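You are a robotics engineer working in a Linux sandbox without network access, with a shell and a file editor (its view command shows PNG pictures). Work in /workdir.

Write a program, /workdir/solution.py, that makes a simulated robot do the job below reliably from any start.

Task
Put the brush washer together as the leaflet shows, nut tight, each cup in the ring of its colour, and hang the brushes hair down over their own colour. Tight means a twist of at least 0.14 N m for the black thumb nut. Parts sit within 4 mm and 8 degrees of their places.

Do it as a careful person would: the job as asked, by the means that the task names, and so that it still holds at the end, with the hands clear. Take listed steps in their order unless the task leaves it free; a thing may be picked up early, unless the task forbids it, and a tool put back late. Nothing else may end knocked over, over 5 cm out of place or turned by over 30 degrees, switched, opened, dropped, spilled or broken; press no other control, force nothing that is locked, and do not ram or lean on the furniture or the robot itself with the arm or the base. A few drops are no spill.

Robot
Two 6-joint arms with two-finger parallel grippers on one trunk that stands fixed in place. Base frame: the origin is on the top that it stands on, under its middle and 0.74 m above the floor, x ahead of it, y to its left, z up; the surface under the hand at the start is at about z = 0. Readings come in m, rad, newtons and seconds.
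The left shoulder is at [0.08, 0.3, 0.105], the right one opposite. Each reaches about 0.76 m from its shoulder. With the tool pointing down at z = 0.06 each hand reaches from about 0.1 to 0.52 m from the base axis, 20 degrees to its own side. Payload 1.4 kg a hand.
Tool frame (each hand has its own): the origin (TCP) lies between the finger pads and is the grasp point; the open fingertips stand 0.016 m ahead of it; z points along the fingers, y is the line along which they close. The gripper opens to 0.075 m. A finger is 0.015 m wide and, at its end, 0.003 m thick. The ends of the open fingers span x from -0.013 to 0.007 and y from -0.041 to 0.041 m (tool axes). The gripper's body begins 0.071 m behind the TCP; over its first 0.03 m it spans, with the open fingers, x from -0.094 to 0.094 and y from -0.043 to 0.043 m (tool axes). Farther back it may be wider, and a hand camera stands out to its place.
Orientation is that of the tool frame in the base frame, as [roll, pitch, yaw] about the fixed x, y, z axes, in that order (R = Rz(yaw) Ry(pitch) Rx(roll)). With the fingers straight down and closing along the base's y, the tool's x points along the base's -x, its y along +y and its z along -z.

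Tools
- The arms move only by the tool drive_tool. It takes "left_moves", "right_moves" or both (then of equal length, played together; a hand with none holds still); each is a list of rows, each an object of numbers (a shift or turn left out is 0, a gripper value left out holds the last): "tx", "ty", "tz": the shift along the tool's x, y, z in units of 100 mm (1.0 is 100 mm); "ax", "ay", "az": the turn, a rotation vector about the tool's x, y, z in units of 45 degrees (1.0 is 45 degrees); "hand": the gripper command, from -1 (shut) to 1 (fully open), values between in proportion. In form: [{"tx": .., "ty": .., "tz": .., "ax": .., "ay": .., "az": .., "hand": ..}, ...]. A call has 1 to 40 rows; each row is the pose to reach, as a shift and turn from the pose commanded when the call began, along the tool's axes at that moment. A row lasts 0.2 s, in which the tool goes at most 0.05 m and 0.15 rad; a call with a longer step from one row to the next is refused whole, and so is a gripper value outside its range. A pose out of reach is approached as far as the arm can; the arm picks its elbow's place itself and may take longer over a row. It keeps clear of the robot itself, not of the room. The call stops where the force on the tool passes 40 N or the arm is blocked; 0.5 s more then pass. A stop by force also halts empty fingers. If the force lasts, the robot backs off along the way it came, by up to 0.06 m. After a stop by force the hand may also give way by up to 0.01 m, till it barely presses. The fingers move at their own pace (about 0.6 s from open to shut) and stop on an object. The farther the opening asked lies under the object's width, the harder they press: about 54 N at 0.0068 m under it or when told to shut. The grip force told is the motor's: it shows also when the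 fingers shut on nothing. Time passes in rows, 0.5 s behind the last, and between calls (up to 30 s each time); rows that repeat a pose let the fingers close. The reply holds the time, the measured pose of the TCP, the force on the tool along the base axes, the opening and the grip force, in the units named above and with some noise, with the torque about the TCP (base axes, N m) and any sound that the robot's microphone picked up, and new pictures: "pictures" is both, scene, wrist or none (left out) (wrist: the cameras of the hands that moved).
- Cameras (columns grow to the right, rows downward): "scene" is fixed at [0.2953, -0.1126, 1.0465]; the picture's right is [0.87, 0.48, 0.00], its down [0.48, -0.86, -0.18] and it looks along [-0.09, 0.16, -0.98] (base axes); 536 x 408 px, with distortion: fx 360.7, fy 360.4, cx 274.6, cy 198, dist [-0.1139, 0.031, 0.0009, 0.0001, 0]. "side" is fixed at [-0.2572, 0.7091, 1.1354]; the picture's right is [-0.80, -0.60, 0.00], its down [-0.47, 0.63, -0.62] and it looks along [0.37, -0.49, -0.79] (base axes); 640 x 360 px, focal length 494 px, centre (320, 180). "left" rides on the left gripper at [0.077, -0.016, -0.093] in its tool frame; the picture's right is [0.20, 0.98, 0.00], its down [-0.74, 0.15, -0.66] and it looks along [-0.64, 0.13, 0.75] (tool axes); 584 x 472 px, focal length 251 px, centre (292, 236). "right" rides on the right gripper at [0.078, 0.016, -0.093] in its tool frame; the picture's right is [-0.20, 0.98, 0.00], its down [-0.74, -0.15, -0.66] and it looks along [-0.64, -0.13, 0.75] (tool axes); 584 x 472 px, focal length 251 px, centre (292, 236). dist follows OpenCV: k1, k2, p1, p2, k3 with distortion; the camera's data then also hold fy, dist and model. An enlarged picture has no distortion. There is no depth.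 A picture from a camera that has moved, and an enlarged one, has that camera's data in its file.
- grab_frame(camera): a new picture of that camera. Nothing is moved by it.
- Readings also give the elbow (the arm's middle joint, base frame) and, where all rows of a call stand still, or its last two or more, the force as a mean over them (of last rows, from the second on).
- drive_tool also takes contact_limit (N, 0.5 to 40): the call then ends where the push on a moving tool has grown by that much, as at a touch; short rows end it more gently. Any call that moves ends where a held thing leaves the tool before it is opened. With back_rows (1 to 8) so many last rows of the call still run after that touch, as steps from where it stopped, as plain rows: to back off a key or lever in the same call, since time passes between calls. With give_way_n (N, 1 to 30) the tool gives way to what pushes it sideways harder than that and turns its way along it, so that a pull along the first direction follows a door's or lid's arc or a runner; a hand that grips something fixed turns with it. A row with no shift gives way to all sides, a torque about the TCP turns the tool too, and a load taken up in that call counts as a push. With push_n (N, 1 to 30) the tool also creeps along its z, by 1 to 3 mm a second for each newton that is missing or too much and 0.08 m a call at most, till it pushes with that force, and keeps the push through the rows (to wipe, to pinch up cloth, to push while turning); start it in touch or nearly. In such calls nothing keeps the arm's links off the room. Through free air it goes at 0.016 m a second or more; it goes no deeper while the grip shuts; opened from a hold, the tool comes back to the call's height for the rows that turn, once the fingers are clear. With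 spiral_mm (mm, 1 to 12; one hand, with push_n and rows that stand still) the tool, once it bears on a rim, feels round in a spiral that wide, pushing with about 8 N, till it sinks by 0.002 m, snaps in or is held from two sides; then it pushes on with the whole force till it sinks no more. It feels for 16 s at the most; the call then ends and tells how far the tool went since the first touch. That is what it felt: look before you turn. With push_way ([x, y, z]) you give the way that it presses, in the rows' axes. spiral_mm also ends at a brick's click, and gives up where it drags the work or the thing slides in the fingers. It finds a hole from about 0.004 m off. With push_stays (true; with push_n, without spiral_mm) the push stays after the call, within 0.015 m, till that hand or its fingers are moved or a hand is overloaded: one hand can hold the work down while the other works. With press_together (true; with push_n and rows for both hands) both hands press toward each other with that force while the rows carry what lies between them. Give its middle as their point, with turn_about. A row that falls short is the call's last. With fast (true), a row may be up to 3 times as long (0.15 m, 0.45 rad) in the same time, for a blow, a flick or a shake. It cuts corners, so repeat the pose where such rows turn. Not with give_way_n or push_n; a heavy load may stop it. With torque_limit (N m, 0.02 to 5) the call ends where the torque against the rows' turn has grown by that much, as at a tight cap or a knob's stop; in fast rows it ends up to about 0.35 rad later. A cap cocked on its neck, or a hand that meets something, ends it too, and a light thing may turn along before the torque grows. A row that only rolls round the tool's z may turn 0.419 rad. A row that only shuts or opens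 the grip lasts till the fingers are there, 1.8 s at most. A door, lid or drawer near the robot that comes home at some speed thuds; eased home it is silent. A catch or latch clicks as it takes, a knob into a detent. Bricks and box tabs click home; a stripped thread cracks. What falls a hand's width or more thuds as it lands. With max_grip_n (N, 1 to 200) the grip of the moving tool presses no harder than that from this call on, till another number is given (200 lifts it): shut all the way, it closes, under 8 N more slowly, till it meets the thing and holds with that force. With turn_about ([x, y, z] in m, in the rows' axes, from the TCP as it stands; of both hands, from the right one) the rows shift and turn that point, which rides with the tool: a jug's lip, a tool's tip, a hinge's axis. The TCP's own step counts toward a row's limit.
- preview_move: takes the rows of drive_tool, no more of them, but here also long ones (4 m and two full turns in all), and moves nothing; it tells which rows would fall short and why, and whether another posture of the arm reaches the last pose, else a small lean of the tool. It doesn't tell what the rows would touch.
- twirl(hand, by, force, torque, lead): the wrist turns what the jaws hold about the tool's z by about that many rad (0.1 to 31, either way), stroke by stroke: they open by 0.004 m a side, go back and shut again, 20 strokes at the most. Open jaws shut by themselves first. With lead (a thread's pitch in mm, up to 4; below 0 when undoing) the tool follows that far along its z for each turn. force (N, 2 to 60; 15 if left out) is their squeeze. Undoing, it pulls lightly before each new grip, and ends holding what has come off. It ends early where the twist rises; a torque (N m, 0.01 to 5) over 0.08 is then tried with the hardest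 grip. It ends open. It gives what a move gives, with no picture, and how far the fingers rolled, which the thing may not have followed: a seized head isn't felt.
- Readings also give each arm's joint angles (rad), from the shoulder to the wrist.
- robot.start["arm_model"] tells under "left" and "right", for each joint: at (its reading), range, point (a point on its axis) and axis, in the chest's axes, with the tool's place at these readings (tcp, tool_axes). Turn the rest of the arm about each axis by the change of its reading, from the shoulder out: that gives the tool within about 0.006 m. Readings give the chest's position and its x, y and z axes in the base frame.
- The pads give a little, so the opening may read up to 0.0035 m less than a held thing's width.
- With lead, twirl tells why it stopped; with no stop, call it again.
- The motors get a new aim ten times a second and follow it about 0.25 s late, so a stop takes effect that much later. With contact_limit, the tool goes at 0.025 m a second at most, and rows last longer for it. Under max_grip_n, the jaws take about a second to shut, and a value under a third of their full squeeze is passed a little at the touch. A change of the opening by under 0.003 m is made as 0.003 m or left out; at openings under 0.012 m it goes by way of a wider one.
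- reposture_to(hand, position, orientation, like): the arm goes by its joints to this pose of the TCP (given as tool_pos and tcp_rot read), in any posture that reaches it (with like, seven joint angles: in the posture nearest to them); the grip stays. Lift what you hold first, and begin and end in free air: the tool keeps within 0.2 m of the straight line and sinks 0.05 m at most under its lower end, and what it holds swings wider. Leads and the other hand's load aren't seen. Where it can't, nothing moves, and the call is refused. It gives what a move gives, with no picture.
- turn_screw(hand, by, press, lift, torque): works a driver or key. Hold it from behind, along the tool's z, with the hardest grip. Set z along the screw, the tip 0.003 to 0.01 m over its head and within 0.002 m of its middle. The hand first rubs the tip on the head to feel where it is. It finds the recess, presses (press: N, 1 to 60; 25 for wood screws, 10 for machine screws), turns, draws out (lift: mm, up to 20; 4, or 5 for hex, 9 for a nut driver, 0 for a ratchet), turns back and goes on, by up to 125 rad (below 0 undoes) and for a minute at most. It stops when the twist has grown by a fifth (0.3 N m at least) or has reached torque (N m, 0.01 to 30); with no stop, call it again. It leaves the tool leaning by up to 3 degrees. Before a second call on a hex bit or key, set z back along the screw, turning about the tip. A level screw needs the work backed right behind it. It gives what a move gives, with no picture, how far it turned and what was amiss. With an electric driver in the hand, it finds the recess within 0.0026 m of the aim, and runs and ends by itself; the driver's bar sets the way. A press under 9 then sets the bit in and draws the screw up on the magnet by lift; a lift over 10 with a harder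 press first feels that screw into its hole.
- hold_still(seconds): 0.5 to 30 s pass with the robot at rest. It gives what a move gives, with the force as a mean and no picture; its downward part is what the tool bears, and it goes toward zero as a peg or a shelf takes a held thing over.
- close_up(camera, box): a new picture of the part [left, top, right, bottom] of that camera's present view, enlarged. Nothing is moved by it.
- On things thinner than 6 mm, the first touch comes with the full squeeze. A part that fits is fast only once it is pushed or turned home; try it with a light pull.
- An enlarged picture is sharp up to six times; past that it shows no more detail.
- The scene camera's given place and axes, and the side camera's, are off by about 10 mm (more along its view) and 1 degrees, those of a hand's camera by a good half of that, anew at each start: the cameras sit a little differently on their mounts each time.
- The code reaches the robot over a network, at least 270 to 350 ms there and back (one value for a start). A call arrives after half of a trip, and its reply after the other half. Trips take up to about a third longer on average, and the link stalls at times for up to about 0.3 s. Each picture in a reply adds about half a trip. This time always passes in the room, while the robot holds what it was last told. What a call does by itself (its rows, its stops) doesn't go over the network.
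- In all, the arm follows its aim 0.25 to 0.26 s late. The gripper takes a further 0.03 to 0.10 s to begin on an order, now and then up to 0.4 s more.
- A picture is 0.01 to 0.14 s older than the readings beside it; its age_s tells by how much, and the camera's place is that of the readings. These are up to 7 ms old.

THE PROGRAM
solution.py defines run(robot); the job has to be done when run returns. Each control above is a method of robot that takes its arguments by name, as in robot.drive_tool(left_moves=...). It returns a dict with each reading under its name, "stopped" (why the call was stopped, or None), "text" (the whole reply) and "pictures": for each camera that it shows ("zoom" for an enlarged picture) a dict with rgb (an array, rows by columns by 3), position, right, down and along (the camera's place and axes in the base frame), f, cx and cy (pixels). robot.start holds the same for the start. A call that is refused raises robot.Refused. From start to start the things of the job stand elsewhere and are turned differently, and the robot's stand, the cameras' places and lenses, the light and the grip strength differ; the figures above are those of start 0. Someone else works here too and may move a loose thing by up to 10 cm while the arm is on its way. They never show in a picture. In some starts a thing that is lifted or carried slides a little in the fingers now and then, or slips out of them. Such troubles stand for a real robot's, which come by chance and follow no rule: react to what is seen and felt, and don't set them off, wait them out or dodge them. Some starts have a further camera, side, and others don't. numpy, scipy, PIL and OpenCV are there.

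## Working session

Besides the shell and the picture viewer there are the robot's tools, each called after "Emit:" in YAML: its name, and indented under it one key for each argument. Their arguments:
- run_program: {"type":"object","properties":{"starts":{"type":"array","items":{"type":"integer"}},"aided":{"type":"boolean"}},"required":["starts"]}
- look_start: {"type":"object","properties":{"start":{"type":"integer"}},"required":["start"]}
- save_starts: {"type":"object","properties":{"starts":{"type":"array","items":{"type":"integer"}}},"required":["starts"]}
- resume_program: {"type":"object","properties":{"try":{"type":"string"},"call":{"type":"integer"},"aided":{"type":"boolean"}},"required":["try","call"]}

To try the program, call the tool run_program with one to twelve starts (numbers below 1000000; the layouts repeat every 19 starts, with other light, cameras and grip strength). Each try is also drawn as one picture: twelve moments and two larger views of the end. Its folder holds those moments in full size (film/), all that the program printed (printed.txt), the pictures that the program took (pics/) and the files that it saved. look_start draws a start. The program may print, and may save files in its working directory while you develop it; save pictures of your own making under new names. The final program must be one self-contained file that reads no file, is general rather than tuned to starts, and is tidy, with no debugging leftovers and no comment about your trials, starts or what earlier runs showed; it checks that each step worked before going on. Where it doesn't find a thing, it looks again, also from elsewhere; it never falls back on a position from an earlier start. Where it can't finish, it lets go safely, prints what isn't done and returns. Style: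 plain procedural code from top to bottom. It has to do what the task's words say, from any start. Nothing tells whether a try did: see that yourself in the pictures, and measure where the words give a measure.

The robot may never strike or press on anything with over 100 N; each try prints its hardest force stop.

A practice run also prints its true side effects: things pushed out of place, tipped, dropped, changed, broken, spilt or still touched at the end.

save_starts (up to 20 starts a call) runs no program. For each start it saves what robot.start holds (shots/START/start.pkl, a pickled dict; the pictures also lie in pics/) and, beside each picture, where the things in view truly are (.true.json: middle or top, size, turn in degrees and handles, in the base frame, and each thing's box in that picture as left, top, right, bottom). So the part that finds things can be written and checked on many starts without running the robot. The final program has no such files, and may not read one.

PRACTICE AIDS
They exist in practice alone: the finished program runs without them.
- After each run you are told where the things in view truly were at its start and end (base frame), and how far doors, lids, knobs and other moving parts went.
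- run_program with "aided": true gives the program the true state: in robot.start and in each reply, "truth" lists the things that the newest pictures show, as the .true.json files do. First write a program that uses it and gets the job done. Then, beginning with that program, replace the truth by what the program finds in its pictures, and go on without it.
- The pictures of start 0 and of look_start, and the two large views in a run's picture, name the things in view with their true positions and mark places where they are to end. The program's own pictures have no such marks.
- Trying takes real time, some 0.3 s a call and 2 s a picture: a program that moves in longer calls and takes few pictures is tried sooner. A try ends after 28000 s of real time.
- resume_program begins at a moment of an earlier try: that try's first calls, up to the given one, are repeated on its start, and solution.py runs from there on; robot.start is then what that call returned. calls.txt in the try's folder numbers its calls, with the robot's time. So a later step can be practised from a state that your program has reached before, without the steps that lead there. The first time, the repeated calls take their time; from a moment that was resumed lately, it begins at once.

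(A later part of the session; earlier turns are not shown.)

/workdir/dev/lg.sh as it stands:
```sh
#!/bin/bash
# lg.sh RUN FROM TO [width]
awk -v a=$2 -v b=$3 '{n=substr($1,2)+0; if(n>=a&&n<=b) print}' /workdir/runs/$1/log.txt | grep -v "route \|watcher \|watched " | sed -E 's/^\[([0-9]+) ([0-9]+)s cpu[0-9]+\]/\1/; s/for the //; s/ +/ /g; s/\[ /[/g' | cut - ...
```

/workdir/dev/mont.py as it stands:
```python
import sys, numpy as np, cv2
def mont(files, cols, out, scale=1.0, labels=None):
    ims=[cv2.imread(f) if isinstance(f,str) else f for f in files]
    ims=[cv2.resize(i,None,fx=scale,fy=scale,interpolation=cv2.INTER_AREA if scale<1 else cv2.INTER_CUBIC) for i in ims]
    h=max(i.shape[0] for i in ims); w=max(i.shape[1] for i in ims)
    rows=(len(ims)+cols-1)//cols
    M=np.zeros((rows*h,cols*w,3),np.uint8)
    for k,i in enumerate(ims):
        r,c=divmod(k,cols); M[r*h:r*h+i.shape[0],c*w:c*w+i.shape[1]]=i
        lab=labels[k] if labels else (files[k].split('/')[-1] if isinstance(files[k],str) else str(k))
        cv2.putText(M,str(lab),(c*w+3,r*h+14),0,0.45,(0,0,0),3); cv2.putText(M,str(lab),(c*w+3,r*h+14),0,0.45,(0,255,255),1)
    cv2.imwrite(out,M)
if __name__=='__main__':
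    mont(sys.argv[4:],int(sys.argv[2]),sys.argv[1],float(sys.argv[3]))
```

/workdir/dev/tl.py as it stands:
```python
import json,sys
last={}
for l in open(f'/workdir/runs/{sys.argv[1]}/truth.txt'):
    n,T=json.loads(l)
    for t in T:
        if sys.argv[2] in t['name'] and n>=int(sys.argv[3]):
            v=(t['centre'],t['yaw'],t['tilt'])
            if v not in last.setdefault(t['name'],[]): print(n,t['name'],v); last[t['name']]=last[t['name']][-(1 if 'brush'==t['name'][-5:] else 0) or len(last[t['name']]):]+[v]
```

Emit:
run_program:
  starts: [23,9,13,20,25,29]
  aided: true

```text
start 23: the program ran to its end; ended at 1095 s after 438 calls; force stops 0; side effects: none; picture: runs/029_start23/film.png
truly, at the start (base frame, m): brush washer base middle [0.281, 0.055, 0.018], turned -95.0 degrees; blue rinsing cup middle [0.113, 0.013, 0.023], turned 81.0 degrees; rinsing grid middle [0.436, -0.271, 0.027], turned -43.0 degrees; blue ringed brush middle [0.232, 0.265, 0.022], turned -79.0 degrees; blue ringed brush middle [0.213, 0.356, 0.022], turned -79.0 degrees; red rinsing cup middle [0.369, -0.177, 0.023], turned -93.0 degrees; rinsing grid middle [0.281, -0.134, 0.027], turned 133.0 degrees; red ringed brush middle [0.244, 0.204, 0.022], turned -79.0 degrees; red ringed brush middle [0.22, 0.326, 0.022], turned -79.0 degrees; yellow rinsing cup middle [0.074, -0.085, 0.023], turned 157.0 degrees; rinsing grid middle [0.141, -0.232, 0.027], turned -61.0 degrees; yellow ringed brush middle [0.238, 0.234, 0.022], turned -79.0 degrees; yellow ringed brush middle [0.226, 0.295, 0.022], turned -79.0 degrees; hexagonal post middle [0.423, 0.063, 0.008], turned 102.0 degrees; three-armed hanger middle [0.442, 0.334, 0.01], turned -67.0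 degrees; black thumb nut middle [0.455, -0.132, 0.008], turned 108.0 degrees
truly, at the end (base frame, m): brush washer base middle [0.281, 0.055, 0.018], turned -95.0 degrees; blue rinsing cup middle [0.333, 0.051, 0.035], turned -138.0 degrees; rinsing grid middle [0.252, 0.013, 0.043], turned 12.0 degrees; blue ringed brush middle [0.232, 0.265, 0.022], turned -79.0 degrees; blue ringed brush middle [0.213, 0.356, 0.022], turned -79.0 degrees; red rinsing cup middle [0.258, 0.102, 0.035], turned 43.0 degrees; rinsing grid middle [0.334, 0.051, 0.043], turned 113.0 degrees; red ringed brush middle [0.244, 0.204, 0.022], turned -79.0 degrees; red ringed brush middle [0.22, 0.326, 0.022], turned -79.0 degrees; yellow rinsing cup middle [0.251, 0.012, 0.035], turned -163.0 degrees; rinsing grid middle [0.257, 0.102, 0.043], turned -93.0 degrees; yellow ringed brush middle [0.238, 0.234, 0.022], turned -79.0 degrees; yellow ringed brush middle [0.226, 0.295, 0.022], turned -79.0 degrees; hexagonal post middle [0.281, 0.055, 0.075], turned -35.0 degrees; three-armed hanger middle [0.286, 0.055, 0.116], turned -95.0 degrees; black thumb nut middle [0.262, -0.103, 0.008], turned 59.0 degrees
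Trying to fit in the blue cup: the blue cup has slipped out of the fingers.
Trying to fit in the blue cup: the blue cup has been moved.
Trying to fit in the red cup: the red cup has slipped out of the fingers.
Trying to fit in the red cup: the red cup is not where it was.
Trying to fit in the red cup: the red cup is not where it was.
Trying to fit in the red cup: the red cup has been moved.
Trying to fit in the grid for the red cup: the grid for the red cup has slipped out of the fingers.
Trying to fit in the post: the post is not where it was.
Trying to fit in the post: the post has slipped out of the fingers.
Trying to fit in the hanger: the hanger has slipped out of the fingers.
Trying to fit in the nut: the nut is not where it was.
Trying to fit in the nut: the nut has been moved.
Trying to fit in the nut: the fingers have not got the nut.
Trying to fit in the nut: the nut has slipped out of the fingers.
Trying to fit in the nut: the nut has been moved.
Trying to fit in the nut: the nut has been moved.
END gave up nut

start 9: the program ran to its end; ended at 919 s after 385 calls; force stops 0; side effects: none; picture: runs/029_start9/film.png
truly, at the start (base frame, m): brush washer base middle [0.299, 0.055, 0.018], turned -94.0 degrees; blue rinsing cup middle [0.167, -0.201, 0.023], turned 113.0 degrees; rinsing grid middle [0.281, -0.157, 0.027], turned 64.0 degrees; blue ringed brush middle [0.353, 0.251, 0.022], turned -89.0 degrees; blue ringed brush middle [0.352, 0.344, 0.022], turned -89.0 degrees; red rinsing cup middle [0.388, -0.176, 0.023], turned -9.0 degrees; rinsing grid middle [0.106, -0.027, 0.027], turned 97.0 degrees; red ringed brush middle [0.354, 0.189, 0.022], turned -89.0 degrees; red ringed brush middle [0.352, 0.313, 0.022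], turned -89.0 degrees; yellow rinsing cup middle [0.461, -0.283, 0.023], turned -68.0 degrees; rinsing grid middle [0.364, -0.093, 0.027], turned -3.0 degrees; yellow ringed brush middle [0.354, 0.22, 0.022], turned -89.0 degrees; yellow ringed brush middle [0.353, 0.282, 0.022], turned -89.0 degrees; hexagonal post middle [0.455, 0.038, 0.008], turned 96.0 degrees; three-armed hanger middle [0.581, 0.315, 0.01], turned 77.0 degrees; black thumb nut middle [0.453, -0.096, 0.008], turned -153.0 degrees
truly, at the end (base frame, m): brush washer base middle [0.299, 0.055, 0.018], turned -94.0 degrees; blue rinsing cup middle [0.351, 0.051, 0.035], turned -58.0 degrees; rinsing grid middle [0.27, 0.013, 0.043], turned 38.0 degrees; blue ringed brush middle [0.353, 0.251, 0.022], turned -89.0 degrees; blue ringed brush middle [0.352, 0.344, 0.022], turned -89.0 degrees; red rinsing cup middle [0.275, 0.102, 0.035], turned -163.0 degrees; rinsing grid middle [0.277, 0.102, 0.043], turned -133.0 degrees; red ringed brush middle [0.354, 0.189, 0.022], turned -89.0 degrees; red ringed brush middle [0.352, 0.313, 0.022], turned -89.0 degrees; yellow rinsing cup middle [0.27, 0.012, 0.035], turned -117.0 degrees; rinsing grid middle [0.352, 0.052, 0.043], turned -28.0 degrees; yellow ringed brush middle [0.354, 0.22, 0.022], turned -89.0 degrees; yellow ringed brush middle [0.353, 0.282, 0.022], turned -89.0 degrees; hexagonal post middle [0.299, 0.055, 0.075], turned -93.0 degrees; three-armed hanger middle [0.297, 0.059, 0.116], turned 26.0 degrees; black thumb nut middle [0.529, -0.106, 0.016], turned -82.0 degrees
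Trying to fit in the blue cup: the blue cup has slipped out of the fingers.
Trying to fit in the red cup: the red cup has slipped out of the fingers.
Trying to fit in the grid for the blue cup: the grid for the blue cup is not where it was.
Trying to fit in the grid for the red cup: the grid for the red cup has slipped out of the fingers.
Trying to fit in the grid for the yellow cup: the grid for the yellow cup is not where it was.
Trying to fit in the post: the post has slipped out of the fingers.
Trying to fit in the post: the post has been moved.
Trying to fit in the hanger: the hanger has slipped out of the fingers.
Trying to fit in the nut: the nut has slipped out of the fingers.
Trying to fit in the nut: the nut has been moved.
Trying to fit in the nut: the nut has been moved.
Trying to fit in the nut: the nut has been moved.
Trying to fit in the nut: the fingers have not got the nut.
Trying to fit in the nut: the nut has been moved.
END gave up nut

start 13: the program ran to its end; ended at 652 s after 297 calls; force stops 0; side effects: none; picture: runs/029_start13/film.png
truly, at the start (base frame, m): brush washer base middle [0.283, 0.056, 0.018], turned -86.0 degrees; blue rinsing cup middle [0.099, 0.026, 0.023], turned -92.0 degrees; rinsing grid middle [0.067, -0.106, 0.027], turned -157.0 degrees; blue ringed brush middle [0.229, 0.269, 0.022], turned -79.0 degrees; blue ringed brush middle [0.211, 0.361, 0.022], turned -79.0 degrees; red rinsing cup middle [0.403, -0.107, 0.023], turned 17.0 degrees; rinsing grid middle [0.222, -0.16, 0.027], turned 41.0 degrees; red ringed brush middle [0.241, 0.209, 0.022], turned -79.0 degrees; red ringed brush middle [0.217, 0.33, 0.022], turned -79.0 degrees; yellow rinsing cup middle [0.341, -0.237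, 0.023], turned -180.0 degrees; rinsing grid middle [0.403, -0.328, 0.027], turned -102.0 degrees; yellow ringed brush middle [0.235, 0.239, 0.022], turned -79.0 degrees; yellow ringed brush middle [0.223, 0.3, 0.022], turned -79.0 degrees; hexagonal post middle [0.415, 0.023, 0.008], turned 86.0 degrees; three-armed hanger middle [0.44, 0.291, 0.01], turned 172.0 degrees; black thumb nut middle [0.202, -0.074, 0.008], turned 98.0 degrees
truly, at the end (base frame, m): brush washer base middle [0.23, 0.088, 0.018], turned -88.0 degrees; blue rinsing cup middle [0.281, 0.09, 0.035], turned 149.0 degrees; rinsing grid middle [0.206, 0.042, 0.043], turned -139.0 degrees; blue ringed brush middle [0.229, 0.269, 0.022], turned -79.0 degrees; blue ringed brush middle [0.211, 0.361, 0.022], turned -79.0 degrees; red rinsing cup middle [0.201, 0.132, 0.035], turned -174.0 degrees; rinsing grid middle [0.202, 0.133, 0.043], turned 67.0 degrees; red ringed brush middle [0.241, 0.209, 0.022], turned -79.0 degrees; red ringed brush middle [0.217, 0.33, 0.022], turned -79.0 degrees; yellow rinsing cup middle [0.205, 0.041, 0.035], turned -117.0 degrees; rinsing grid middle [0.281, 0.091, 0.043], turned -114.0 degrees; yellow ringed brush middle [0.235, 0.239, 0.022], turned -79.0 degrees; yellow ringed brush middle [0.223, 0.3, 0.022], turned -79.0 degrees; hexagonal post middle [0.337, 0.083, 0.008], turned 167.0 degrees; three-armed hanger middle [0.44, 0.291, 0.01], turned 172.0 degrees; black thumb nut middle [0.202, -0.075, 0.008], turned 97.0 degrees
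Trying to fit in the blue cup: the blue cup has slipped out of the fingers.
Trying to fit in the red cup: the red cup has slipped out of the fingers.
Trying to fit in the grid for the red cup: the grid for the red cup has slipped out of the fingers.
Trying to fit in the post: the post has slipped out of the fingers.
Trying to fit in the post: no hand can take the post.
Trying to fit in the post: no hand can take the post.
Trying to fit in the post: no hand can take the post.
Trying to fit in the post: no hand can take the post.
Trying to fit in the post: no hand can take the post.
END gave up post

start 20: the program ran to its end; ended at 1712 s after 753 calls; force stops 0; side effects: none; picture: runs/029_start20/film.png
truly, at the start (base frame, m): brush washer base middle [0.29, 0.099, 0.018], turned -94.0 degrees; blue rinsing cup middle [0.316, -0.062, 0.023], turned -96.0 degrees; rinsing grid middle [0.104, -0.088, 0.027], turned -24.0 degrees; blue ringed brush middle [0.309, 0.304, 0.022], turned -99.0 degrees; blue ringed brush middle [0.323, 0.396, 0.022], turned -99.0 degrees; red rinsing cup middle [0.393, -0.068, 0.023], turned -90.0 degrees; rinsing grid middle [0.232, -0.087, 0.027], turned 57.0 degrees; red ringed brush middle [0.299, 0.243, 0.022], turned -99.0 degrees; red ringed brush middle [0.318, 0.366, 0.022], turned -99.0 degrees; yellow rinsing cup middle [0.102, 0.072, 0.023], turned -96.0 degrees; rinsing grid middle [0.4, -0.187, 0.027], turned -147.0 degrees; yellow ringed brush middle [0.304, 0.274, 0.022], turned -99.0 degrees; yellow ringed brush middle [0.313, 0.335, 0.022], turned -99.0 degrees; hexagonal post middle [0.427, 0.115, 0.008], turned 91.0 degrees; three-armed hanger middle [0.503, 0.334, 0.01], turned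 95.0 degrees; black thumb nut middle [0.444, 0.009, 0.008], turned -129.0 degrees
truly, at the end (base frame, m): brush washer base middle [0.29, 0.099, 0.018], turned -94.0 degrees; blue rinsing cup middle [0.341, 0.096, 0.035], turned 66.0 degrees; rinsing grid middle [0.265, 0.146, 0.043], turned 163.0 degrees; blue ringed brush middle [0.343, 0.112, 0.129], turned -2.0 degrees; blue ringed brush middle [0.356, 0.391, 0.022], turned 75.0 degrees; red rinsing cup middle [0.267, 0.145, 0.035], turned 8.0 degrees; rinsing grid middle [0.34, 0.096, 0.043], turned 37.0 degrees; red ringed brush middle [0.28, 0.153, 0.129], turned -124.0 degrees; red ringed brush middle [0.192, 0.124, 0.016], turned -94.0 degrees; yellow rinsing cup middle [0.26, 0.056, 0.035], turned -24.0 degrees; rinsing grid middle [0.261, 0.057, 0.043], turned -150.0 degrees; yellow ringed brush middle [0.274, 0.047, 0.129], turned 97.0 degrees; yellow ringed brush middle [0.25, 0.064, 0.129], turned 87.0 degrees; hexagonal post middle [0.29, 0.099, 0.075], turned -33.0 degrees; three-armed hanger middle [0.288, 0.096, 0.116], turned 147.0 degrees; black thumb nut middle [0.29, 0.099, 0.134], turned -45.0 degrees
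Trying to fit in the blue cup: the blue cup has slipped out of the fingers.
Trying to fit in the red cup: the red cup has slipped out of the fingers.
Trying to fit in the red cup: the red cup has slipped out of the fingers.
Trying to fit in the grid for the red cup: the grid for the red cup has slipped out of the fingers.
Trying to fit in the post: the post has slipped out of the fingers.
Trying to fit in the hanger: the hanger has slipped out of the fingers.
Trying to fit in the hanger: the hanger has slipped out of the fingers.
Trying to fit in the nut: the nut has slipped out of the fingers.
Trying to fit in the first blue brush: the first blue brush has slipped out of the fingers.
Trying to fit in the first blue brush: the first blue brush is not where it was.
Trying to fit in the first blue brush: the first blue brush is not where it was.
Trying to fit in the first blue brush: the first blue brush has been moved.
Trying to fit in the first blue brush: the first blue brush is not where it was.
Trying to fit in the first blue brush: the first blue brush has been moved.
Trying to fit in the second blue brush: the pose is out of reach.
Trying to fit in the first red brush: the first red brush is not where it was.
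Trying to fit in the second red brush: the second red brush has slipped out of the fingers.
Trying to fit in the second red brush: no hand can take the second red brush.
Trying to fit in the second red brush: no hand can take the second red brush.
Trying to fit in the second red brush: no hand can take the second red brush.
Trying to fit in the second red brush: no hand can take the second red brush.
Trying to fit in the second red brush: no hand can take the second red brush.
All done.

start 25: the program ran to its end; ended at 1257 s after 563 calls; force stops 0; side effects: none; picture: runs/029_start25/film.png
truly, at the start (base frame, m): brush washer base middle [0.337, 0.105, 0.018], turned -85.0 degrees; blue rinsing cup middle [0.322, -0.047, 0.023], turned -116.0 degrees; rinsing grid middle [0.105, 0.032, 0.027], turned -34.0 degrees; blue ringed brush middle [0.298, 0.318, 0.022], turned -94.0 degrees; blue ringed brush middle [0.304, 0.411, 0.022], turned -94.0 degrees; red rinsing cup middle [0.458, -0.11, 0.023], turned 139.0 degrees; rinsing grid middle [0.304, -0.16, 0.027], turned 120.0 degrees; red ringed brush middle [0.294, 0.256, 0.022], turned -94.0 degrees; red ringed brush middle [0.302, 0.38, 0.022], turned -94.0 degrees; yellow rinsing cup middle [0.189, 0.075, 0.023], turned 82.0 degrees; rinsing grid middle [0.184, -0.063, 0.027], turned -26.0 degrees; yellow ringed brush middle [0.296, 0.287, 0.022], turned -94.0 degrees; yellow ringed brush middle [0.3, 0.349, 0.022], turned -94.0 degrees; hexagonal post middle [0.469, 0.121, 0.008], turned 92.0 degrees; three-armed hanger middle [0.571, 0.338, 0.01], turned -51.0 degrees; black thumb nut middle [0.392, -0.037, 0.008], turned 67.0 degrees
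truly, at the end (base frame, m): brush washer base middle [0.337, 0.105, 0.018], turned -85.0 degrees; blue rinsing cup middle [0.389, 0.109, 0.035], turned -178.0 degrees; rinsing grid middle [0.389, 0.107, 0.043], turned 16.0 degrees; blue ringed brush middle [0.298, 0.318, 0.022], turned -94.0 degrees; blue ringed brush middle [0.304, 0.411, 0.022], turned -94.0 degrees; red rinsing cup middle [0.307, 0.147, 0.035], turned 135.0 degrees; rinsing grid middle [0.316, 0.058, 0.043], turned 80.0 degrees; red ringed brush middle [0.294, 0.256, 0.022], turned -94.0 degrees; red ringed brush middle [0.302, 0.38, 0.022], turned -94.0 degrees; yellow rinsing cup middle [0.315, 0.057, 0.035], turned 150.0 degrees; rinsing grid middle [0.307, 0.146, 0.043], turned -75.0 degrees; yellow ringed brush middle [0.296, 0.287, 0.022], turned -94.0 degrees; yellow ringed brush middle [0.3, 0.349, 0.022], turned -94.0 degrees; hexagonal post middle [0.338, 0.105, 0.075], turned 35.0 degrees; three-armed hanger middle [0.342, 0.105, 0.116], turned -88.0 degrees; black thumb nut middle [0.74, 0.458, 0.013], turned 99.0 degrees
Trying to calibrate the left arm: the views of the base do not agree.
Trying to fit in the blue cup: the blue cup has slipped out of the fingers.
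Trying to fit in the red cup: the red cup has slipped out of the fingers.
Trying to fit in the yellow cup: the yellow cup is not where it was.
Trying to fit in the grid for the red cup: the grid for the red cup has slipped out of the fingers.
Trying to fit in the post: the post has slipped out of the fingers.
Trying to fit in the hanger: the hanger has slipped out of the fingers.
Trying to fit in the nut: the nut has been moved.
Trying to fit in the nut: the nut has slipped out of the fingers.
Trying to tighten the nut: the nut is not in its seat.
Trying to fit in the nut: no hand can take the nut.
Trying to fit in the nut: the nut is not where it was.
Trying to fit in the nut: the nut is not where it was.
END gave up nut

start 29: the program ran to its end; ended at 1143 s after 522 calls; force stops 0; side effects: none; picture: runs/029_start29/film.png
truly, at the start (base frame, m): brush washer base middle [0.329, 0.106, 0.018], turned -88.0 degrees; blue rinsing cup middle [0.18, 0.036, 0.023], turned 179.0 degrees; rinsing grid middle [0.256, -0.047, 0.027], turned 156.0 degrees; blue ringed brush middle [0.283, 0.303, 0.022], turned -87.0 degrees; blue ringed brush middle [0.278, 0.396, 0.022], turned -87.0 degrees; red rinsing cup middle [0.434, -0.04, 0.023], turned 101.0 degrees; rinsing grid middle [0.137, -0.232, 0.027], turned -23.0 degrees; red ringed brush middle [0.287, 0.241, 0.022], turned -87.0 degrees; red ringed brush middle [0.28, 0.365, 0.022], turned -87.0 degrees; yellow rinsing cup middle [0.071, 0.084, 0.023], turned 63.0 degrees; rinsing grid middle [0.341, -0.088, 0.027], turned 53.0 degrees; yellow ringed brush middle [0.285, 0.272, 0.022], turned -87.0 degrees; yellow ringed brush middle [0.281, 0.334, 0.022], turned -87.0 degrees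; hexagonal post middle [0.495, 0.159, 0.008], turned 88.0 degrees; three-armed hanger middle [0.51, 0.356, 0.01], turned -163.0 degrees; black thumb nut middle [0.161, 0.182, 0.008], turned 94.0 degrees
truly, at the end (base frame, m): brush washer base middle [0.329, 0.106, 0.018], turned -88.0 degrees; blue rinsing cup middle [0.381, 0.108, 0.035], turned -18.0 degrees; rinsing grid middle [0.38, 0.107, 0.043], turned 173.0 degrees; blue ringed brush middle [0.283, 0.303, 0.022], turned -87.0 degrees; blue ringed brush middle [0.278, 0.396, 0.022], turned -87.0 degrees; red rinsing cup middle [0.302, 0.151, 0.035], turned -144.0 degrees; rinsing grid middle [0.305, 0.062, 0.043], turned -66.0 degrees; red ringed brush middle [0.286, 0.241, 0.022], turned -86.0 degrees; red ringed brush middle [0.279, 0.365, 0.022], turned -87.0 degrees; yellow rinsing cup middle [0.305, 0.061, 0.035], turned 140.0 degrees; rinsing grid middle [0.302, 0.15, 0.043], turned -126.0 degrees; yellow ringed brush middle [0.285, 0.272, 0.022], turned -87.0 degrees; yellow ringed brush middle [0.281, 0.334, 0.022], turned -87.0 degrees; hexagonal post middle [0.329, 0.106, 0.075], turned 151.0 degrees; three-armed hanger middle [0.327, 0.102, 0.116], turned 151.0 degrees; black thumb nut middle [0.073, 0.199, 0.008], turned 112.0 degrees
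Trying to fit in the blue cup: the blue cup has slipped out of the fingers.
Trying to fit in the blue cup: the blue cup has slipped out of the fingers.
Trying to fit in the blue cup: the blue cup has slipped out of the fingers.
Trying to fit in the blue cup: the blue cup has slipped out of the fingers.
Trying to fit in the blue cup: the blue cup has been moved.
Trying to fit in the red cup: the red cup has slipped out of the fingers.
Trying to fit in the grid for the red cup: the grid for the red cup has slipped out of the fingers.
Trying to fit in the post: the post has slipped out of the fingers.
Trying to fit in the hanger: the hanger has slipped out of the fingers.
Trying to fit in the nut: the nut is not where it was.
Trying to fit in the nut: the nut has slipped out of the fingers.
Trying to fit in the nut: the fingers met something on their way down to the nut.
Trying to fit in the nut: the nut has been moved.
Trying to fit in the nut: the fingers met something on their way down to the nut.
Trying to fit in the nut: the fingers met something on their way down to the nut.
END gave up nut
```

```bash
cd /workdir; for s in 23 9 25 29; do echo "== $s"; n=$(grep -m1 "MARK fit in the nut" runs/029_start$s/log.txt | sed -E 's/^\[([0-9]+).*/\1/'); dev/lg.sh 029_start$s $n 999 150 | grep -v "MARK\|seen base\|stroke\|clear\|SLIP\|stop " | head -26; done
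```

```text
== 23
372 checked hanger 2 0.94 [0. 0.1 -0.7 0.6] rel[-0.5 0.9 0.1] tilt0
377 TROUBLE nut the nut is not where it was
379 seen nut 0.92 moved [0. 0. 0.] [0. 0. -0.] err[0.9 -3.1 -2. ] tilt16
381 seen nut 0.66 moved [-19.5 -5.2 8.4] [0. -0. 0.] err[-18.6 -8.3 6.4] tilt16
381 TROUBLE nut the nut has been moved
383 seen nut 0.69 moved [4.7 -1.4 -1.2] [0. 0. -0.] err[-13.9 -9.7 5.2] tilt16
386 gripped nut right 0.00 [0.7 -4. 0.6 0.9 -0. -0.2] tilt/lean [-24. 0.]
388 TROUBLE nut the fingers have not got the nut
390 seen nut 0.67 moved [4.9 6.4 -3.9] [0. -0. 0.] err[-9. -7.3 1.3] tilt17
393 gripped nut right 26.80 [1.4 -0.3 -0.1 0.2 0. -0.4] tilt/lean [-24. 0.]
395 held nut 1 0.91 [7.3 0.1 -8.4 0.1 -19.4 -0. ] rel[-1.1 -6.8 -5.4] tilt17 mytilt 19.11
395 relay nut 0.64 [359.9 -90. 0.1] [0. -0. 1.]
397 DROPPED nut [467. -124.5 80.7]
400 TROUBLE nut the nut has slipped out of the fingers
402 seen nut 0.88 moved [0. 0. 0.] [0. -0. -0.] err[-0.4 -3.5 0. ] tilt180
404 seen nut 0.73 moved [-2. -5.8 15. ] [176.6 0. -1.3] err[-2.8 -9.1 -1. ] tilt180
404 TROUBLE nut the nut has been moved
406 seen nut 0.73 moved [0.7 -0.6 -0.6] [-1. 0.9 0.1] err[-2.3 -9.9 -1.6] tilt180
409 gripped nut right 27.00 [0.9 -1.6 -0.8 -0.3 0.1 -0.1] tilt/lean [-19. -0.9]
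411 held nut 1 0.71 [1.1 0.3 0.9 -0.1 -1.4 -0. ] rel[-5.6 -3.4 -1.1] tilt179 mytilt 176.48
411 relay nut 0.00 [320.1 -130.1 16.2] [-0. 0. -1.]
414 laid nut [1.8 -0.2 1.2 -0.1 0.5 -0.1]
417 seen nut 0.80 moved [-0.3 1.2 -1.6] [-3.1 0.6 0. ] err[-3.7 -5.1 -1.4] tilt178
419 seen nut 0.95 moved [-2.6 -1.1 -1. ] [9.5 2.7 0.1] err[-4.9 -5.9 -2.3] tilt178
421 seen nut 0.93 moved [1.5 0.2 -0.6] [2.7 0.3 0.1] err[-3.1 -5.6 -2.9] tilt178
424 gripped nut right 27.20 [1.5 -0. 0.5 -0.2 0.3 0.1] tilt/lean [-7.2 -3. ]
== 9
351 checked hanger 2 0.91 [0. 0.4 0.5 0.7] rel[0. 0.9 0.1] tilt0
356 seen nut 0.92 moved [-0.2 -2. -3. ] [-0.1 0. 0. ] err[-7. -6.7 -3. ] tilt0
359 gripped nut right 27.00 [1.1 0.2 1.1 -0.2 0.1 -0.3] tilt/lean [-23.9 0. ]
361 held nut 1 0.94 [-0.2 0.3 0.5 0. 1.1 -0. ] rel[-5.2 -3.2 0.1] tilt0 mytilt 1.35
363 DROPPED nut [422.2 -34. 137.2]
366 TROUBLE nut the nut has slipped out of the fingers
368 seen nut 0.88 moved [0. 0. 0.] [0. -0. -0.] err[-9.4 -5. 6. ] tilt119
370 seen nut 0.73 moved [-1.6 -0.8 13. ] [-4.3 126.3 -124.1] err[-19. -6.4 10.8] tilt119
370 TROUBLE nut the nut has been moved
372 seen nut 0.79 moved [-4.1 2.8 -14. ] [47.7 -20. 8.5] err[-20. -5.3 2.8] tilt119
372 TROUBLE nut the nut has been moved
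374 seen nut 0.89 moved [12.7 -9.7 6.2] [-38.5 31.5 -16.6] err[-10.3 -11.4 4.2] tilt119
374 TROUBLE nut the nut has been moved
376 seen nut 0.81 moved [-2.8 6.3 -2.4] [1. -1.6 -0.1] err[-13.1 -5.3 1.9] tilt119
379 gripped nut right 0.00 [0.3 0.2 0.5 -0.1 -0.1 -0.1] tilt/lean [-49. 0.3]
381 TROUBLE nut the fingers have not got the nut
385 seen nut 0.88 moved [11.4 -1. -7.8] [33.5 -5.2 3.8] err[-2.8 -5.2 -1.7] tilt120
385 TROUBLE nut the nut has been moved
385 END gave up nut
385 finished
== 25
412 checked hanger 2 0.70 [0.3 -0. 0.2 0.9] rel[-0.1 1.9 0.4] tilt0
416 seen nut 0.85 moved [23.6 9.3 -2.3] [-0. -0. 0.] err[2.9 -4.5 -2.3] tilt0
416 TROUBLE nut the nut has been moved
418 seen nut 0.85 moved [-0.2 2.8 2.1] [-0. 0. 0.] err[2.7 -1.7 -0.2] tilt0
423 gripped nut left 26.90 [2.4 -1.7 1.8 0.2 0.2 -0.5] tilt/lean [-16. -0.]
425 held nut 1 0.90 [-1.5 -0.2 0.1 -0.1 -0.2 -0. ] rel[-0.2 3.4 1.9] tilt1 mytilt 0.87
428 DROPPED nut [398.1 76.3 155.4]
431 TROUBLE nut the nut has slipped out of the fingers
433 seen nut 0.88 moved [0. 0. 0.] [-0. -0. -0.] err[-5.6 -3.2 0. ] tilt180
436 seen nut 0.78 moved [3. 1. -2.3] [-2.8 2.3 0. ] err[-2.2 -2.5 -2.3] tilt180
443 gripped nut left 26.90 [1.5 -1.7 1.2 0.1 -0.3 -0.1] tilt/lean [-28.4 -0.3]
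445 held nut 1 0.57 [0.4 -0.3 -1. 0. -2.7 0. ] rel[-1.6 4.2 -1.9] tilt179 mytilt 0.79
451 held nut 3 0.49 [0.3 -0.4 -0.1 -0.1 0.3 0. ] rel[-0.4 3. -3.8] tilt178 mytilt 0.82
451 checked hanger 2 0.89 [-0.3 -0.2 0.5 -2.7] rel[-0.2 2. 0.6] tilt0
451 over nut [1.3 -1.5 -11.6 -0.5 0.6 -3.1]
461 held nut 3 0.52 [-0. -0.1 -0.1 0.1 -0.1 0. ] rel[-0.2 2.9 -4. ] tilt179 mytilt 0.06
461 checked hanger 2 0.86 [-0.1 -0. -0.1 0.1] rel[-0.1 2. 0.5] tilt0
461 over nut [1. -0.5 0.5 -0. 0. -0.4]
462 lowered nut [1.5 -1.7 1. ] [0.4 -0.1 0.8]
466 checked nut 2 0.34 [0.4 -2.6 -2.1 1.6] rel[0. 5.7 -2.5] tilt137
470 checked nut 1 0.46 [-1. -0. -0.7 0.2] rel[-1.1 7.8 -1.1] tilt137
509 checked nut 1 0.04 [1.8 1. 0.9 1.1] rel[-400.3 -350.9 124.6] tilt71
511 checked nut 1 0.16 [1.5 0.9 0.8 0.7] rel[-400.6 -351.3 124.6] tilt71
513 checked nut 1 0.30 [-0.3 -0.4 -0.9 0.7] rel[-402.1 -352.7 122.8] tilt71
515 checked nut 1 0.10 [-0.9 1.3 -0.6 0.7] rel[-402.4 -351. 123.1] tilt71
515 TROUBLE nut the nut is not in its seat
== 29
476 checked hanger 2 0.88 [-0.5 0.3 0.1 0.2] rel[0.4 0.4 0.2] tilt0
480 TROUBLE nut the nut is not where it was
483 seen nut 1.00 moved [0. 0. 0.] [-0. 0. 0.] err[0.2 0.6 0. ] tilt0
485 seen nut 0.96 moved [1.1 0.6 -1.3] [-0. -0. -0.] err[1.3 1.2 -1.3] tilt0
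492 gripped nut left 26.70 [-0.6 0.9 0.4 -0.3 0.2 -0.2] tilt/lean [-16. -0.]
494 held nut 1 0.90 [1.1 -0.3 -0.2 -0. 0.7 0. ] rel[2.7 3.1 -0.1] tilt1 mytilt 0.82
497 DROPPED nut [155.5 196.2 96.3]
500 TROUBLE nut the nut has slipped out of the fingers
502 seen nut 0.90 moved [0. 0. 0.] [0. 0. 0.] err[-1.3 0.2 0. ] tilt180
504 seen nut 0.75 moved [1.1 2. 1.6] [-1. 1.8 0. ] err[-0. 1.9 1.6] tilt180
507 TROUBLE nut the fingers met something on their way down to the nut
511 seen nut 0.95 moved [-4.2 0.1 16.3] [-173.3 -0.1 -4.9] err[-3.6 2.1 2. ] tilt180
511 TROUBLE nut the nut has been moved
513 seen nut 0.94 moved [0.5 -0.8 1.2] [-1.6 -2. 0.2] err[-3.3 1.6 3.2] tilt180
516 TROUBLE nut the fingers met something on their way down to the nut
519 seen nut 0.89 moved [-0. -0. -0.4] [-0.1 -0.4 0. ] err[-3.4 1.6 2.7] tilt180
522 TROUBLE nut the fingers met something on their way down to the nut
522 END gave up nut
522 finished
```

```bash
cd /workdir; cat src/4a_outline.py
```

```text
# ---------------------------------------------------------------- outlines

# An outline is a table of edge points in the thing's frame: place, direction along the edge,
# direction out of the thing, and the mix of red, green and blue that is stronger inside.
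SHADES = {"red": [0.7, -0.7, 0], "yellow": [0, 0.7, -0.7], "blue": [-0.7, 0, 0.7], "warm": [0.7, 0, -0.7],
          "dark": [-0.05, -0.35, -0.6], "white": [1, 0, 0], "any": [0, 0, 0],
          "red on white": [0.2, -0.9, 0], "yellow on white": [0, 0.2, -0.9], "blue on white": [-0.9, 0, 0.2]}


def edge_points(places, along, out, shade):
    return np.hstack(np.broadcast_arrays(places, along, out, np.array(SHADES[shade], float)))


def line(a, b, out, shade, count):
    a, b = np.array(a, float), np.array(b, float)
    return edge_points(np.linspace(a, b, count + 2)[1:-1], b - a, out, shade)


def spokes(turns):
    return np.c_[np.cos(turns), np.sin(turns), 0 * turns]


def circle(radius, height, shade, count):
    out = spokes(np.arange(count) * 2 * np.pi / count)
    return edge_points(radius * out + height * UP, np.cross(UP, out), out, shade)


def facing(points, eye):
    return np.einsum("ij,ij->i", eye - points[:, :3], points[:, 6:9]) > 0


def rim(eye, radius, bottom, top, shade, count, hollow=False):
    """The two half circles that bound a round wall as seen from the eye."""
    low, high = circle(radius, bottom, shade, count), circle(radius, top, shade, count)
    if hollow:
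        low[:, 6:9] = high[:, 6:9] = -low[:, 6:9]
    near = facing(high, eye)
    return np.vstack([low[near == (eye[2] > bottom)], high[near != (eye[2] > top)]])


def flanks(eye, profile, shade, count):
    """The two sides of a turned shape, given as (height, radius) pairs."""
    parts = []
    for (z0, r0), (z1, r1) in zip(profile, profile[1:]):
        z, r = np.linspace([z0, r0], [z1, r1], 2 * count + 1)[1::2].T
        slope = (r1 - r0) / (z1 - z0)
        cosine = (r + slope * (eye[2] - z)) / max(length(eye[:2]), 1)
        for side in (-1, 1):
            out = spokes(heading(eye) + side * np.arccos(cosine.clip(-1, 1)))
            points = edge_points(r[:, None] * out + np.outer(z, UP), slope * out + UP, out, shade)
            parts.append(points[np.abs(cosine) < 0.95])
    return np.vstack(parts)


def band(eye, radius, height, way, shade):
    """The edge across a rod, on the side that faces the eye."""
    out = spokes(heading(eye) + np.linspace(-0.6, 0.6, 4))
    return edge_points(radius * out + height * UP, np.cross(UP, out), way * UP, shade)


def corners(across, height):
    return across / 3 ** 0.5 * spokes(np.arange(6) * 60 * DEG) + height * UP


def socket(across, height):
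    ends = corners(across, height)
    return np.vstack([line(a, b, (a + b) * [1, 1, 0], "dark", 4) for a, b in zip(ends, np.roll(ends, 1, 0))])


def on_spokes(eye, part):
    """A part that stands 52 mm out on each of the three spokes."""
    parts = []
    for k in range(3):
        R, at = spin(2, k * 120 * DEG), 52 * spokes(np.array([k * 120 * DEG]))[0]
        points = part((eye - at) @ R, COLOURS[k])
        parts.append(np.c_[points[:, :3] @ R.T + at, points[:, 3:6] @ R.T, points[:, 6:9] @ R.T, points[:, 9:]])
    return np.vstack(parts)


def base_outline(eye, _):
    def ring(eye, colour):
        shade = colour + " on white"
        outer = rim(eye, 32, 12, 18.5, shade, 36)
        filled = THINGS[colour + " cup"]["seated"]
        return outer if filled else np.vstack([outer, rim(eye, 28, 12, 18.5, shade, 24, hollow=True)])

    plate = circle(91.6, 12, "white", 72)
    parts = [plate[~facing(plate, eye * [0.6, 0.6, 1])], on_spokes(eye, ring)]
    return np.vstack(parts + [socket(16.4, 36)] * (not THINGS["post"]["seated"]))


def cup_outline(eye, thing):
    colour = thing["colour"]
    mouth = [rim(eye, 25.1, 45, 45, colour, 40, hollow=True)] * bool(eye[2] > 55)
    points = np.vstack([rim(eye, 27.1, 0.6, 45.2, colour, 40), flanks(eye, [(4, 27), (43, 27)], colour, 8), *mouth])
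    points[points[:, 2] < 1, :2] *= 0.97  # the foot is rounded
    return points[points[:, 2] > 14] if thing["seated"] else points


def grid_outline(eye, _):
    return np.vstack([rim(eye, 22, 0.1, 5.9, "dark", 40), flanks(eye, [(0, 22), (6, 22)], "dark", 2),
                      rim(eye, 5.8, 40, 52.8, "dark", 12), flanks(eye, [(41, 5.8), (52, 5.8)], "dark", 4),
                      flanks(eye, [(22, 2.7), (38, 2.7)], "dark", 3)])


def nut_outline(eye, _):
    boss = circle(7.5, 0, "dark", 16)
    return np.vstack([rim(eye, 14, 6, 16, "dark", 36), flanks(eye, [(7, 14), (15, 14)], "dark", 4),
                      circle(3, 16, "dark", 8), boss[facing(boss, eye)], flanks(eye, [(0.5, 7.5), (5, 7.5)], "dark", 2)])


def post_outline(eye, _):
    parts = [flanks(eye, [(115, 3), (125, 3)], "any", 3), band(eye, 2, 126, 1, "any")]
    for across, bottom, top, count in ((16, 3, 94, 10), (12, 96, 110.5, 3)):
        ends = corners(across, 0)
        faces = ends + np.roll(ends, 1, 0)
        seen = np.einsum("ij,ij->i", faces, eye - ends) > 0.25 * length(faces) * length(eye[:2])
        for k in range(6):
            if seen[k] or seen[(k + 1) % 6]:
                parts.append(line(ends[k] + bottom * UP, ends[k] + top * UP, np.cross(UP, eye), "any", count))
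            if seen[k]:
                parts.append(line(ends[k] + top * UP, ends[k - 1] + top * UP, UP, "any", 2))
            if seen[k] and bottom < 10:
                parts.append(line(ends[k] + bottom * UP, ends[k - 1] + bottom * UP, UP, "any", 2))
    return np.vstack(parts)


def hanger_outline(eye, _):
    def head(eye, _):
        parts = []
        for side in (-1, 1):
            parts.append(circle(6.25, 10, "dark", 12) + np.r_[0, 15 * side, np.zeros(10)])
            walls = np.vstack([line([-7, 27 * side, 10], [7, 27 * side, 10], [0, side, 0], "white", 3),
                               line([-33, 9 * side, 9.5], [-13, 9 * side, 9.5], [0, side, 0], "white", 4),
                               line([12 * side, 8, 10], [12 * side, 23, 10], [side, 0, 0], "white", 3),
                               line([12 * side, -8, 10], [12 * side, -23, 10], [side, 0, 0], "white", 3)])
            parts.append(walls[~facing(walls, eye)])
        return np.vstack(parts)

    return np.vstack([on_spokes(eye, head), socket(12.5, 20), circle(16.5, 20, "any", 18)])


def brush_outline(eye, thing):
    colour = thing["colour"]
    handle = [(79, 5.25), (102, 5.25), (125, 5.2), (148, 4.35), (167, 2.9)]
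    return np.vstack([
        flanks(eye, [(3, 1.3), (9, 3.4), (16, 4.8), (23, 4.5)], "warm", 2), band(eye, 4.5, 24, 1, "warm"),
        flanks(eye, [(26, 4.6), (44, 5.2)], "any", 3), band(eye, 5.25, 48.5, -1, colour),
        flanks(eye, [(50, 5.25), (69, 5.25)], colour, 4), flanks(eye, [(72.5, 9.4), (75.5, 9.4)], "dark", 2),
        band(eye, 8.5 if eye[2] > 74 else 5.3, 71.5, -1, "dark"),
        band(eye, 8.5 if eye[2] < 74 else 5.3, 76.5, 1, "dark"),
        flanks(eye, handle, colour, 4), band(eye, 1.5, 170, 1, colour)])


def leaflet_outline(*_):
    ends = carry(LEAFLET_LEAN, [[0, 210, 240], [0, 210, 0], [0, -210, 0], [0, -210, 240]])
    return np.vstack([line(a, b, a + b - 2 * ends.mean(0), "white", count)
                      for a, b, count in zip(ends, ends[1:], (18, 40, 18))])


def finger_outline(eye, thing):
    parts, half = [], thing["opening"] / MM / 2
    for side in (-1, 1):
        tip, bend, root, inner, back, heel = np.array(
            [[6.24, 3, 16], [7.83, 6.02, -11], [7.7, 21.45, -48], [6.24, 0, 16], [-6.24, 0, 16], [-38.3, 0, -30]]
        ) * [1, side, 1] + [0, side * half, 0]
        parts += [line(tip, bend, [0, side, 0], "dark", 8), line(bend, root, [0, side, 0], "dark", 9),
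                  line(inner, tip, UP, "dark", 2)]
        if side * eye[1] < half - 4:
            parts.append(line(back, heel, [0, -side, 0], "dark", 14))
        if side * eye[1] < half - 12:
            parts.append(line(inner, back, [0, -side, 0], "dark", 3))
    return np.vstack(parts)


OUTLINES = {"base": base_outline, "cup": cup_outline, "grid": grid_outline, "nut": nut_outline,
            "post": post_outline, "hanger": hanger_outline, "brush": brush_outline,
            "leaflet": leaflet_outline, "fingers": finger_outline}


def blocked_by(solid, points, eye):
    """Which of the points the solid hides from the eye."""
    at, round_, (a, b, bottom, top) = solid
    skin = 0.9 * MM
    start = (points - at[:3, 3]) @ at[:3, :3]
    way = (eye - points) @ at[:3, :3] + 1e-9
    cuts = [(np.array([[bottom + skin], [top - skin]]) - start[:, 2]) / way[:, 2]]
    if round_:
        square = np.einsum("ij,ij->i", way[:, :2], way[:, :2])
        middle = -np.einsum("ij,ij->i", start[:, :2], way[:, :2]) / square
        inside = (b - skin) ** 2 - length(start[:, :2] + middle[:, None] * way[:, :2]) ** 2
        cuts.append(middle + np.array([[-1], [1]]) * np.sqrt(inside.clip(0) / square))
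    else:
        cuts += [(np.array([[skin - half], [half - skin]]) - start[:, k]) / way[:, k] for k, half in enumerate((a, b))]
    enter, leave = np.min(cuts, 1).max(0).clip(0), np.max(cuts, 1).min(0).clip(max=1)
    hit = leave > enter
    if round_ and a:
        hit &= np.maximum(*[length(start[:, :2] + t[:, None] * way[:, :2]) for t in (enter, leave)]) > a + skin
    return hit


def hidden(points, eye, solids, balls=()):
    hit = np.zeros(len(points), bool)
    for solid in solids:
        hit |= blocked_by(solid, points, eye)
    if len(balls):
        way, to_ball = points - eye, balls[:, :3] - eye
        share = ((way @ to_ball.T) / length(way)[:, None] ** 2).clip(0, 1)
        hit |= (length(share[..., None] * way[:, None] - to_ball) < balls[:, 3]).any(1)
    return hit


def part_outline(view, thing, pose):
    """Edge points of the thing at this pose, in the base frame, but for those that it hides itself."""
    eye = (view["pose"][:3, 3] - pose[:3, 3]) @ pose[:3, :3]
    points = OUTLINES[thing["kind"]](eye / MM, thing)
    if thing["kind"] not in ("leaflet", "fingers", "post", "brush"):
        points = points[~hidden(points[:, :3] * MM, eye, SOLIDS[thing["kind"]])]
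    R = pose[:3, :3]
    return np.c_[carry(pose, points[:, :3] * MM), points[:, 3:6] @ R.T, points[:, 6:9] @ R.T, points[:, 9:]]


def outline(view, thing, pose):
    """The thing's edge points; those of the base take in the cups, and all that is seated on it hides some."""
    points, solids = [part_outline(view, thing, pose)], []
    for part in THINGS.values() if thing["kind"] == "base" else []:
        if part["seated"]:
            at = pose @ np.linalg.inv(thing["pose"]) @ part["pose"]
            solids += solids_of(part["kind"], at)
            if part["kind"] == "cup":
                points.append(part_outline(view, part, at))
    points = np.vstack(points)
    return points[~hidden(points[:, :3], view["pose"][:3, 3], solids + solids_of("base", pose))] if solids else points
```

```bash
cd /workdir/runs; python3 ../dev/mont.py /tmp/m.png 4 0.55 029_start23/v0377_trouble.jpg 029_start23/v0381_seen_nut.jpg 029_start23/v0404_seen_nut.jpg 029_start23/v0419_seen_nut.jpg 029_start9/v0368_seen_nut.jpg 029_start9/v0370_seen_nut.jpg 029_start9/v0376_seen_nut.jpg 029_start9/v0385_seen_nut.jpg 029_start25/v0436_seen_nut.jpg 029_start25/v0445_held0_nut.jpg 029_start29/v0504_seen_nut.jpg 029_start29/v0513_seen_nut.jpg; cd ..; python3 dev/tl.py 029_start23 nut 300 | head -5
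```

```text
300 black thumb nut ([0.477, -0.156, 0.01], 157.0, 16)
386 black thumb nut ([0.477, -0.152, 0.01], 158.0, 17)
393 black thumb nut ([0.477, -0.151, 0.01], 158.0, 17)
394 black thumb nut ([0.476, -0.151, 0.073], 158.0, 17)
396 black thumb nut ([0.469, -0.132, 0.086], 171.0, 17)
```

View /tmp/m.png

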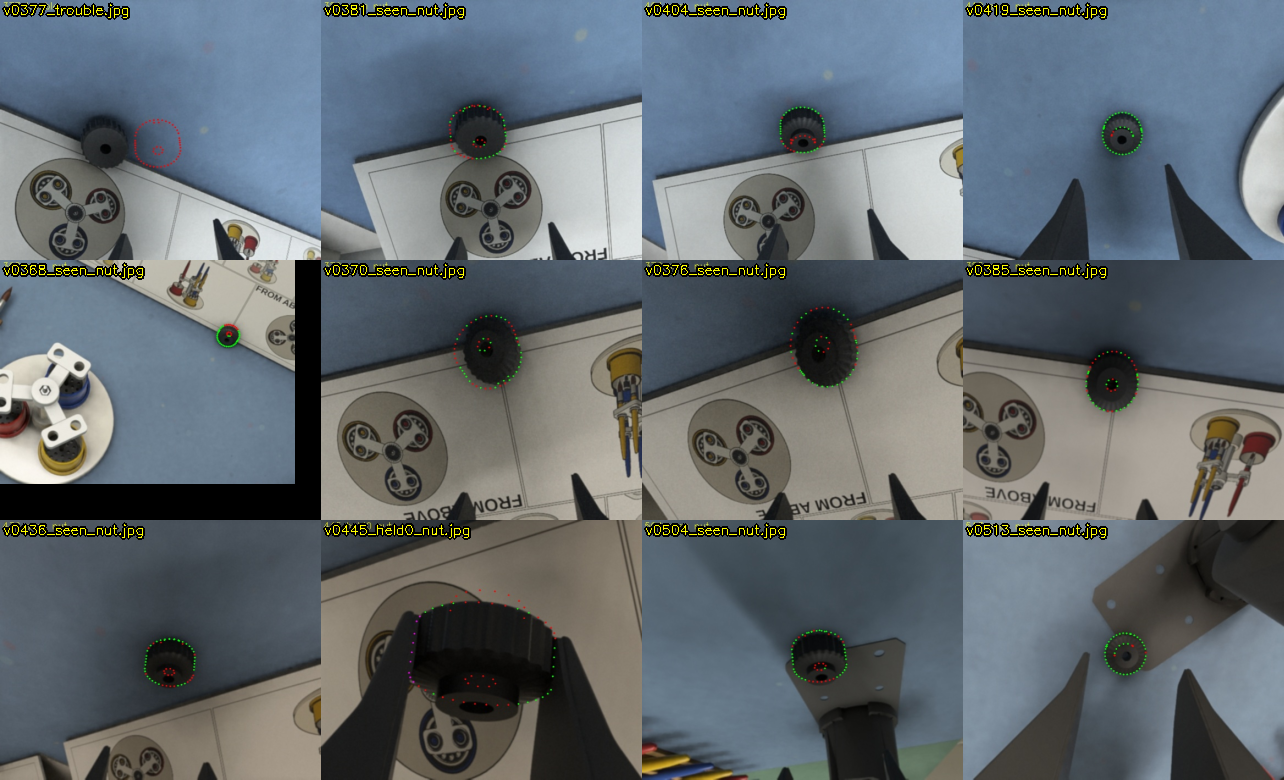

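```bash
cd /workdir; f() { dev/lg.sh $1 $2 $3 150 | grep -v "MARK\|seen base\|stroke\|clear\|SLIP\|checked\|blocked"; }; echo == 29; f 029_start29 48 135 | cut -c1-170; echo == 20; grep -n "DROPPED\|SLIP" runs/029_start20/log.txt | cut -c1-100
```

```text
== 29
48 seen blue cup 0.93 moved [-0.3 -0.2 -1. ] [-0.3 -0. 0. ] err[-2.6 -0.6 -1.5] tilt0
51 gripped blue cup left 52.50 [0.5 1. -0. 0.2 0.3 -0.1] tilt/lean [0.3 -0. ]
53 held blue cup 1 0.99 [0.7 -0.6 0.5 -0.2 0.6 0. ] rel[-1.4 1.7 0.3] tilt1 mytilt 0.56
55 DROPPED blue cup [244.8 62. 79.3]
57 TROUBLE blue cup the blue cup has slipped out of the fingers
68 seen blue cup 0.87 moved [0. 0. 0.] [-0. 0. 0.] err[-4.5 -0.3 0. ] tilt90
70 seen blue cup 0.95 moved [-1.8 5.1 3.4] [-0.4 -0.4 0. ] err[-6.2 4.9 3.2] tilt90
73 gripped blue cup right 53.70 [3.1 0.6 2. -0. 0.5 -0.4] tilt/lean [-30.4 -0. ]
75 held blue cup 1 0.81 [1.3 0.8 2.2 -0.5 -1. -0. ] rel[-4. 7.1 4. ] tilt90 mytilt 91.54
75 relay blue cup 0.15 [222. -110.3 27. ] [-1. 0. 0.]
76 stop right stopped in row 11 (right hand): the held thing left the tool; the commanded pose is now the measured one F [-0.2 0. 0.6] lag [-52.6 73. 
77 TROUBLE blue cup the blue cup has slipped out of the fingers
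89 seen blue cup 0.85 moved [0. 0. 0.] [0. -0. -0.] err[-1.2 -3.4 14.1] tilt91
91 seen blue cup 0.82 moved [0.5 3.8 -14.5] [-1.3 0.5 0. ] err[-0.8 0.2 -1. ] tilt91
93 seen blue cup 0.88 moved [0.3 -0. -0.7] [-0.5 0. -0. ] err[-0.5 0.2 -1.8] tilt91
98 gripped blue cup left 53.40 [-1.7 -1.4 2.1 0.2 -0.3 -0.3] tilt/lean [1.8 0. ]
100 held blue cup 1 0.94 [0.4 -0.2 1. -0.1 0.8 0. ] rel[1.4 2.8 -1.2] tilt91 mytilt 93.07
100 relay blue cup 0.16 [145.8 51.2 27. ] [-0.3 -1. 0. ]
104 laid blue cup [-0.6 -0.3 1.9 0.2 -0.1 -0.2]
107 seen blue cup 0.84 moved [2. 0.2 -0.2] [-0.1 0.5 0. ] err[-3.3 -0.2 -0.2] tilt90
110 seen blue cup 0.91 moved [1.3 1.1 4.6] [-0.6 0. -0.1] err[-2. 0.8 4.2] tilt90
113 gripped blue cup right 53.40 [3.8 0.1 0.1 -0.2 0.5 -0.2] tilt/lean [-50.6 0.1]
114 stop right stopped in row 7 (right hand): the held thing left the tool; the commanded pose is now the measured one F [-0.2 0.2 0.3] lag [-1.3 -6. 
115 TROUBLE blue cup the blue cup has slipped out of the fingers
118 seen blue cup 0.94 moved [0. 0. 0.] [-0. -0. 0.] err[-2.6 -0.5 -0.5] tilt0
120 seen blue cup 0.98 moved [-1.1 -1. -0.1] [-1. -0.5 0. ] err[-3.2 -1.2 -0.6] tilt0
129 gripped blue cup left 53.40 [0.4 0.3 0.8 0. -0.2 -0.1] tilt/lean [1. -0.5]
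130 stop left stopped in row 7 (left hand): the held thing left the tool; the commanded pose is now the measured one F [-0.9 -1.3 -0.1] lag [2.1 -10.7
131 TROUBLE blue cup the blue cup has slipped out of the fingers
134 seen blue cup 0.80 moved [0. 0. 0.] [0. -0. -0.] err[-3.3 -0.4 0. ] tilt90
== 20
25:[56 143s cpu27] DROPPED blue cup [343.8  71.4  67. ]
26:[58 149s cpu27] SLIP blue cup [342.9  72.   65.7]
60:[104 255s cpu33] DROPPED red cup [379.4  53.3  83.3]
61:[106 261s cpu33] SLIP red cup [379.2  55.4  83.8]
69:[118 294s cpu35] SLIP red cup [389.6  32.2  66.9]
149:[218 490s cpu52] DROPPED grid for the red cup [250.2 -32.8  97.6]
150:[220 494s cpu52] SLIP grid for the red cup [249.4 -32.4  97.7]
217:[303 668s cpu69] DROPPED post [415.7 112.5  93. ]
218:[305 672s cpu69] SLIP post [414.9 112.7  93.1]
252:[351 768s cpu76] SLIP hanger [506.1 329.1  64.1]
261:[363 797s cpu78] DROPPED hanger [394.1 189.5 146.4]
262:[365 802s cpu78] SLIP hanger [393.9 190.  146.2]
293:[403 876s cpu83] DROPPED nut [391.2  43.6 137.5]
294:[406 882s cpu83] SLIP nut [387.8  44.2 137.7]
350:[512 1166s cpu91] DROPPED first blue brush [428.  304.3  91.5]
351:[514 1169s cpu91] SLIP first blue brush [427.8 304.   90.6]
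447:[679 1525s cpu136] DROPPED second red brush [258.7  56.8 240. ]
448:[681 1528s cpu136] SLIP second red brush [259.   57.7 239.2]
```

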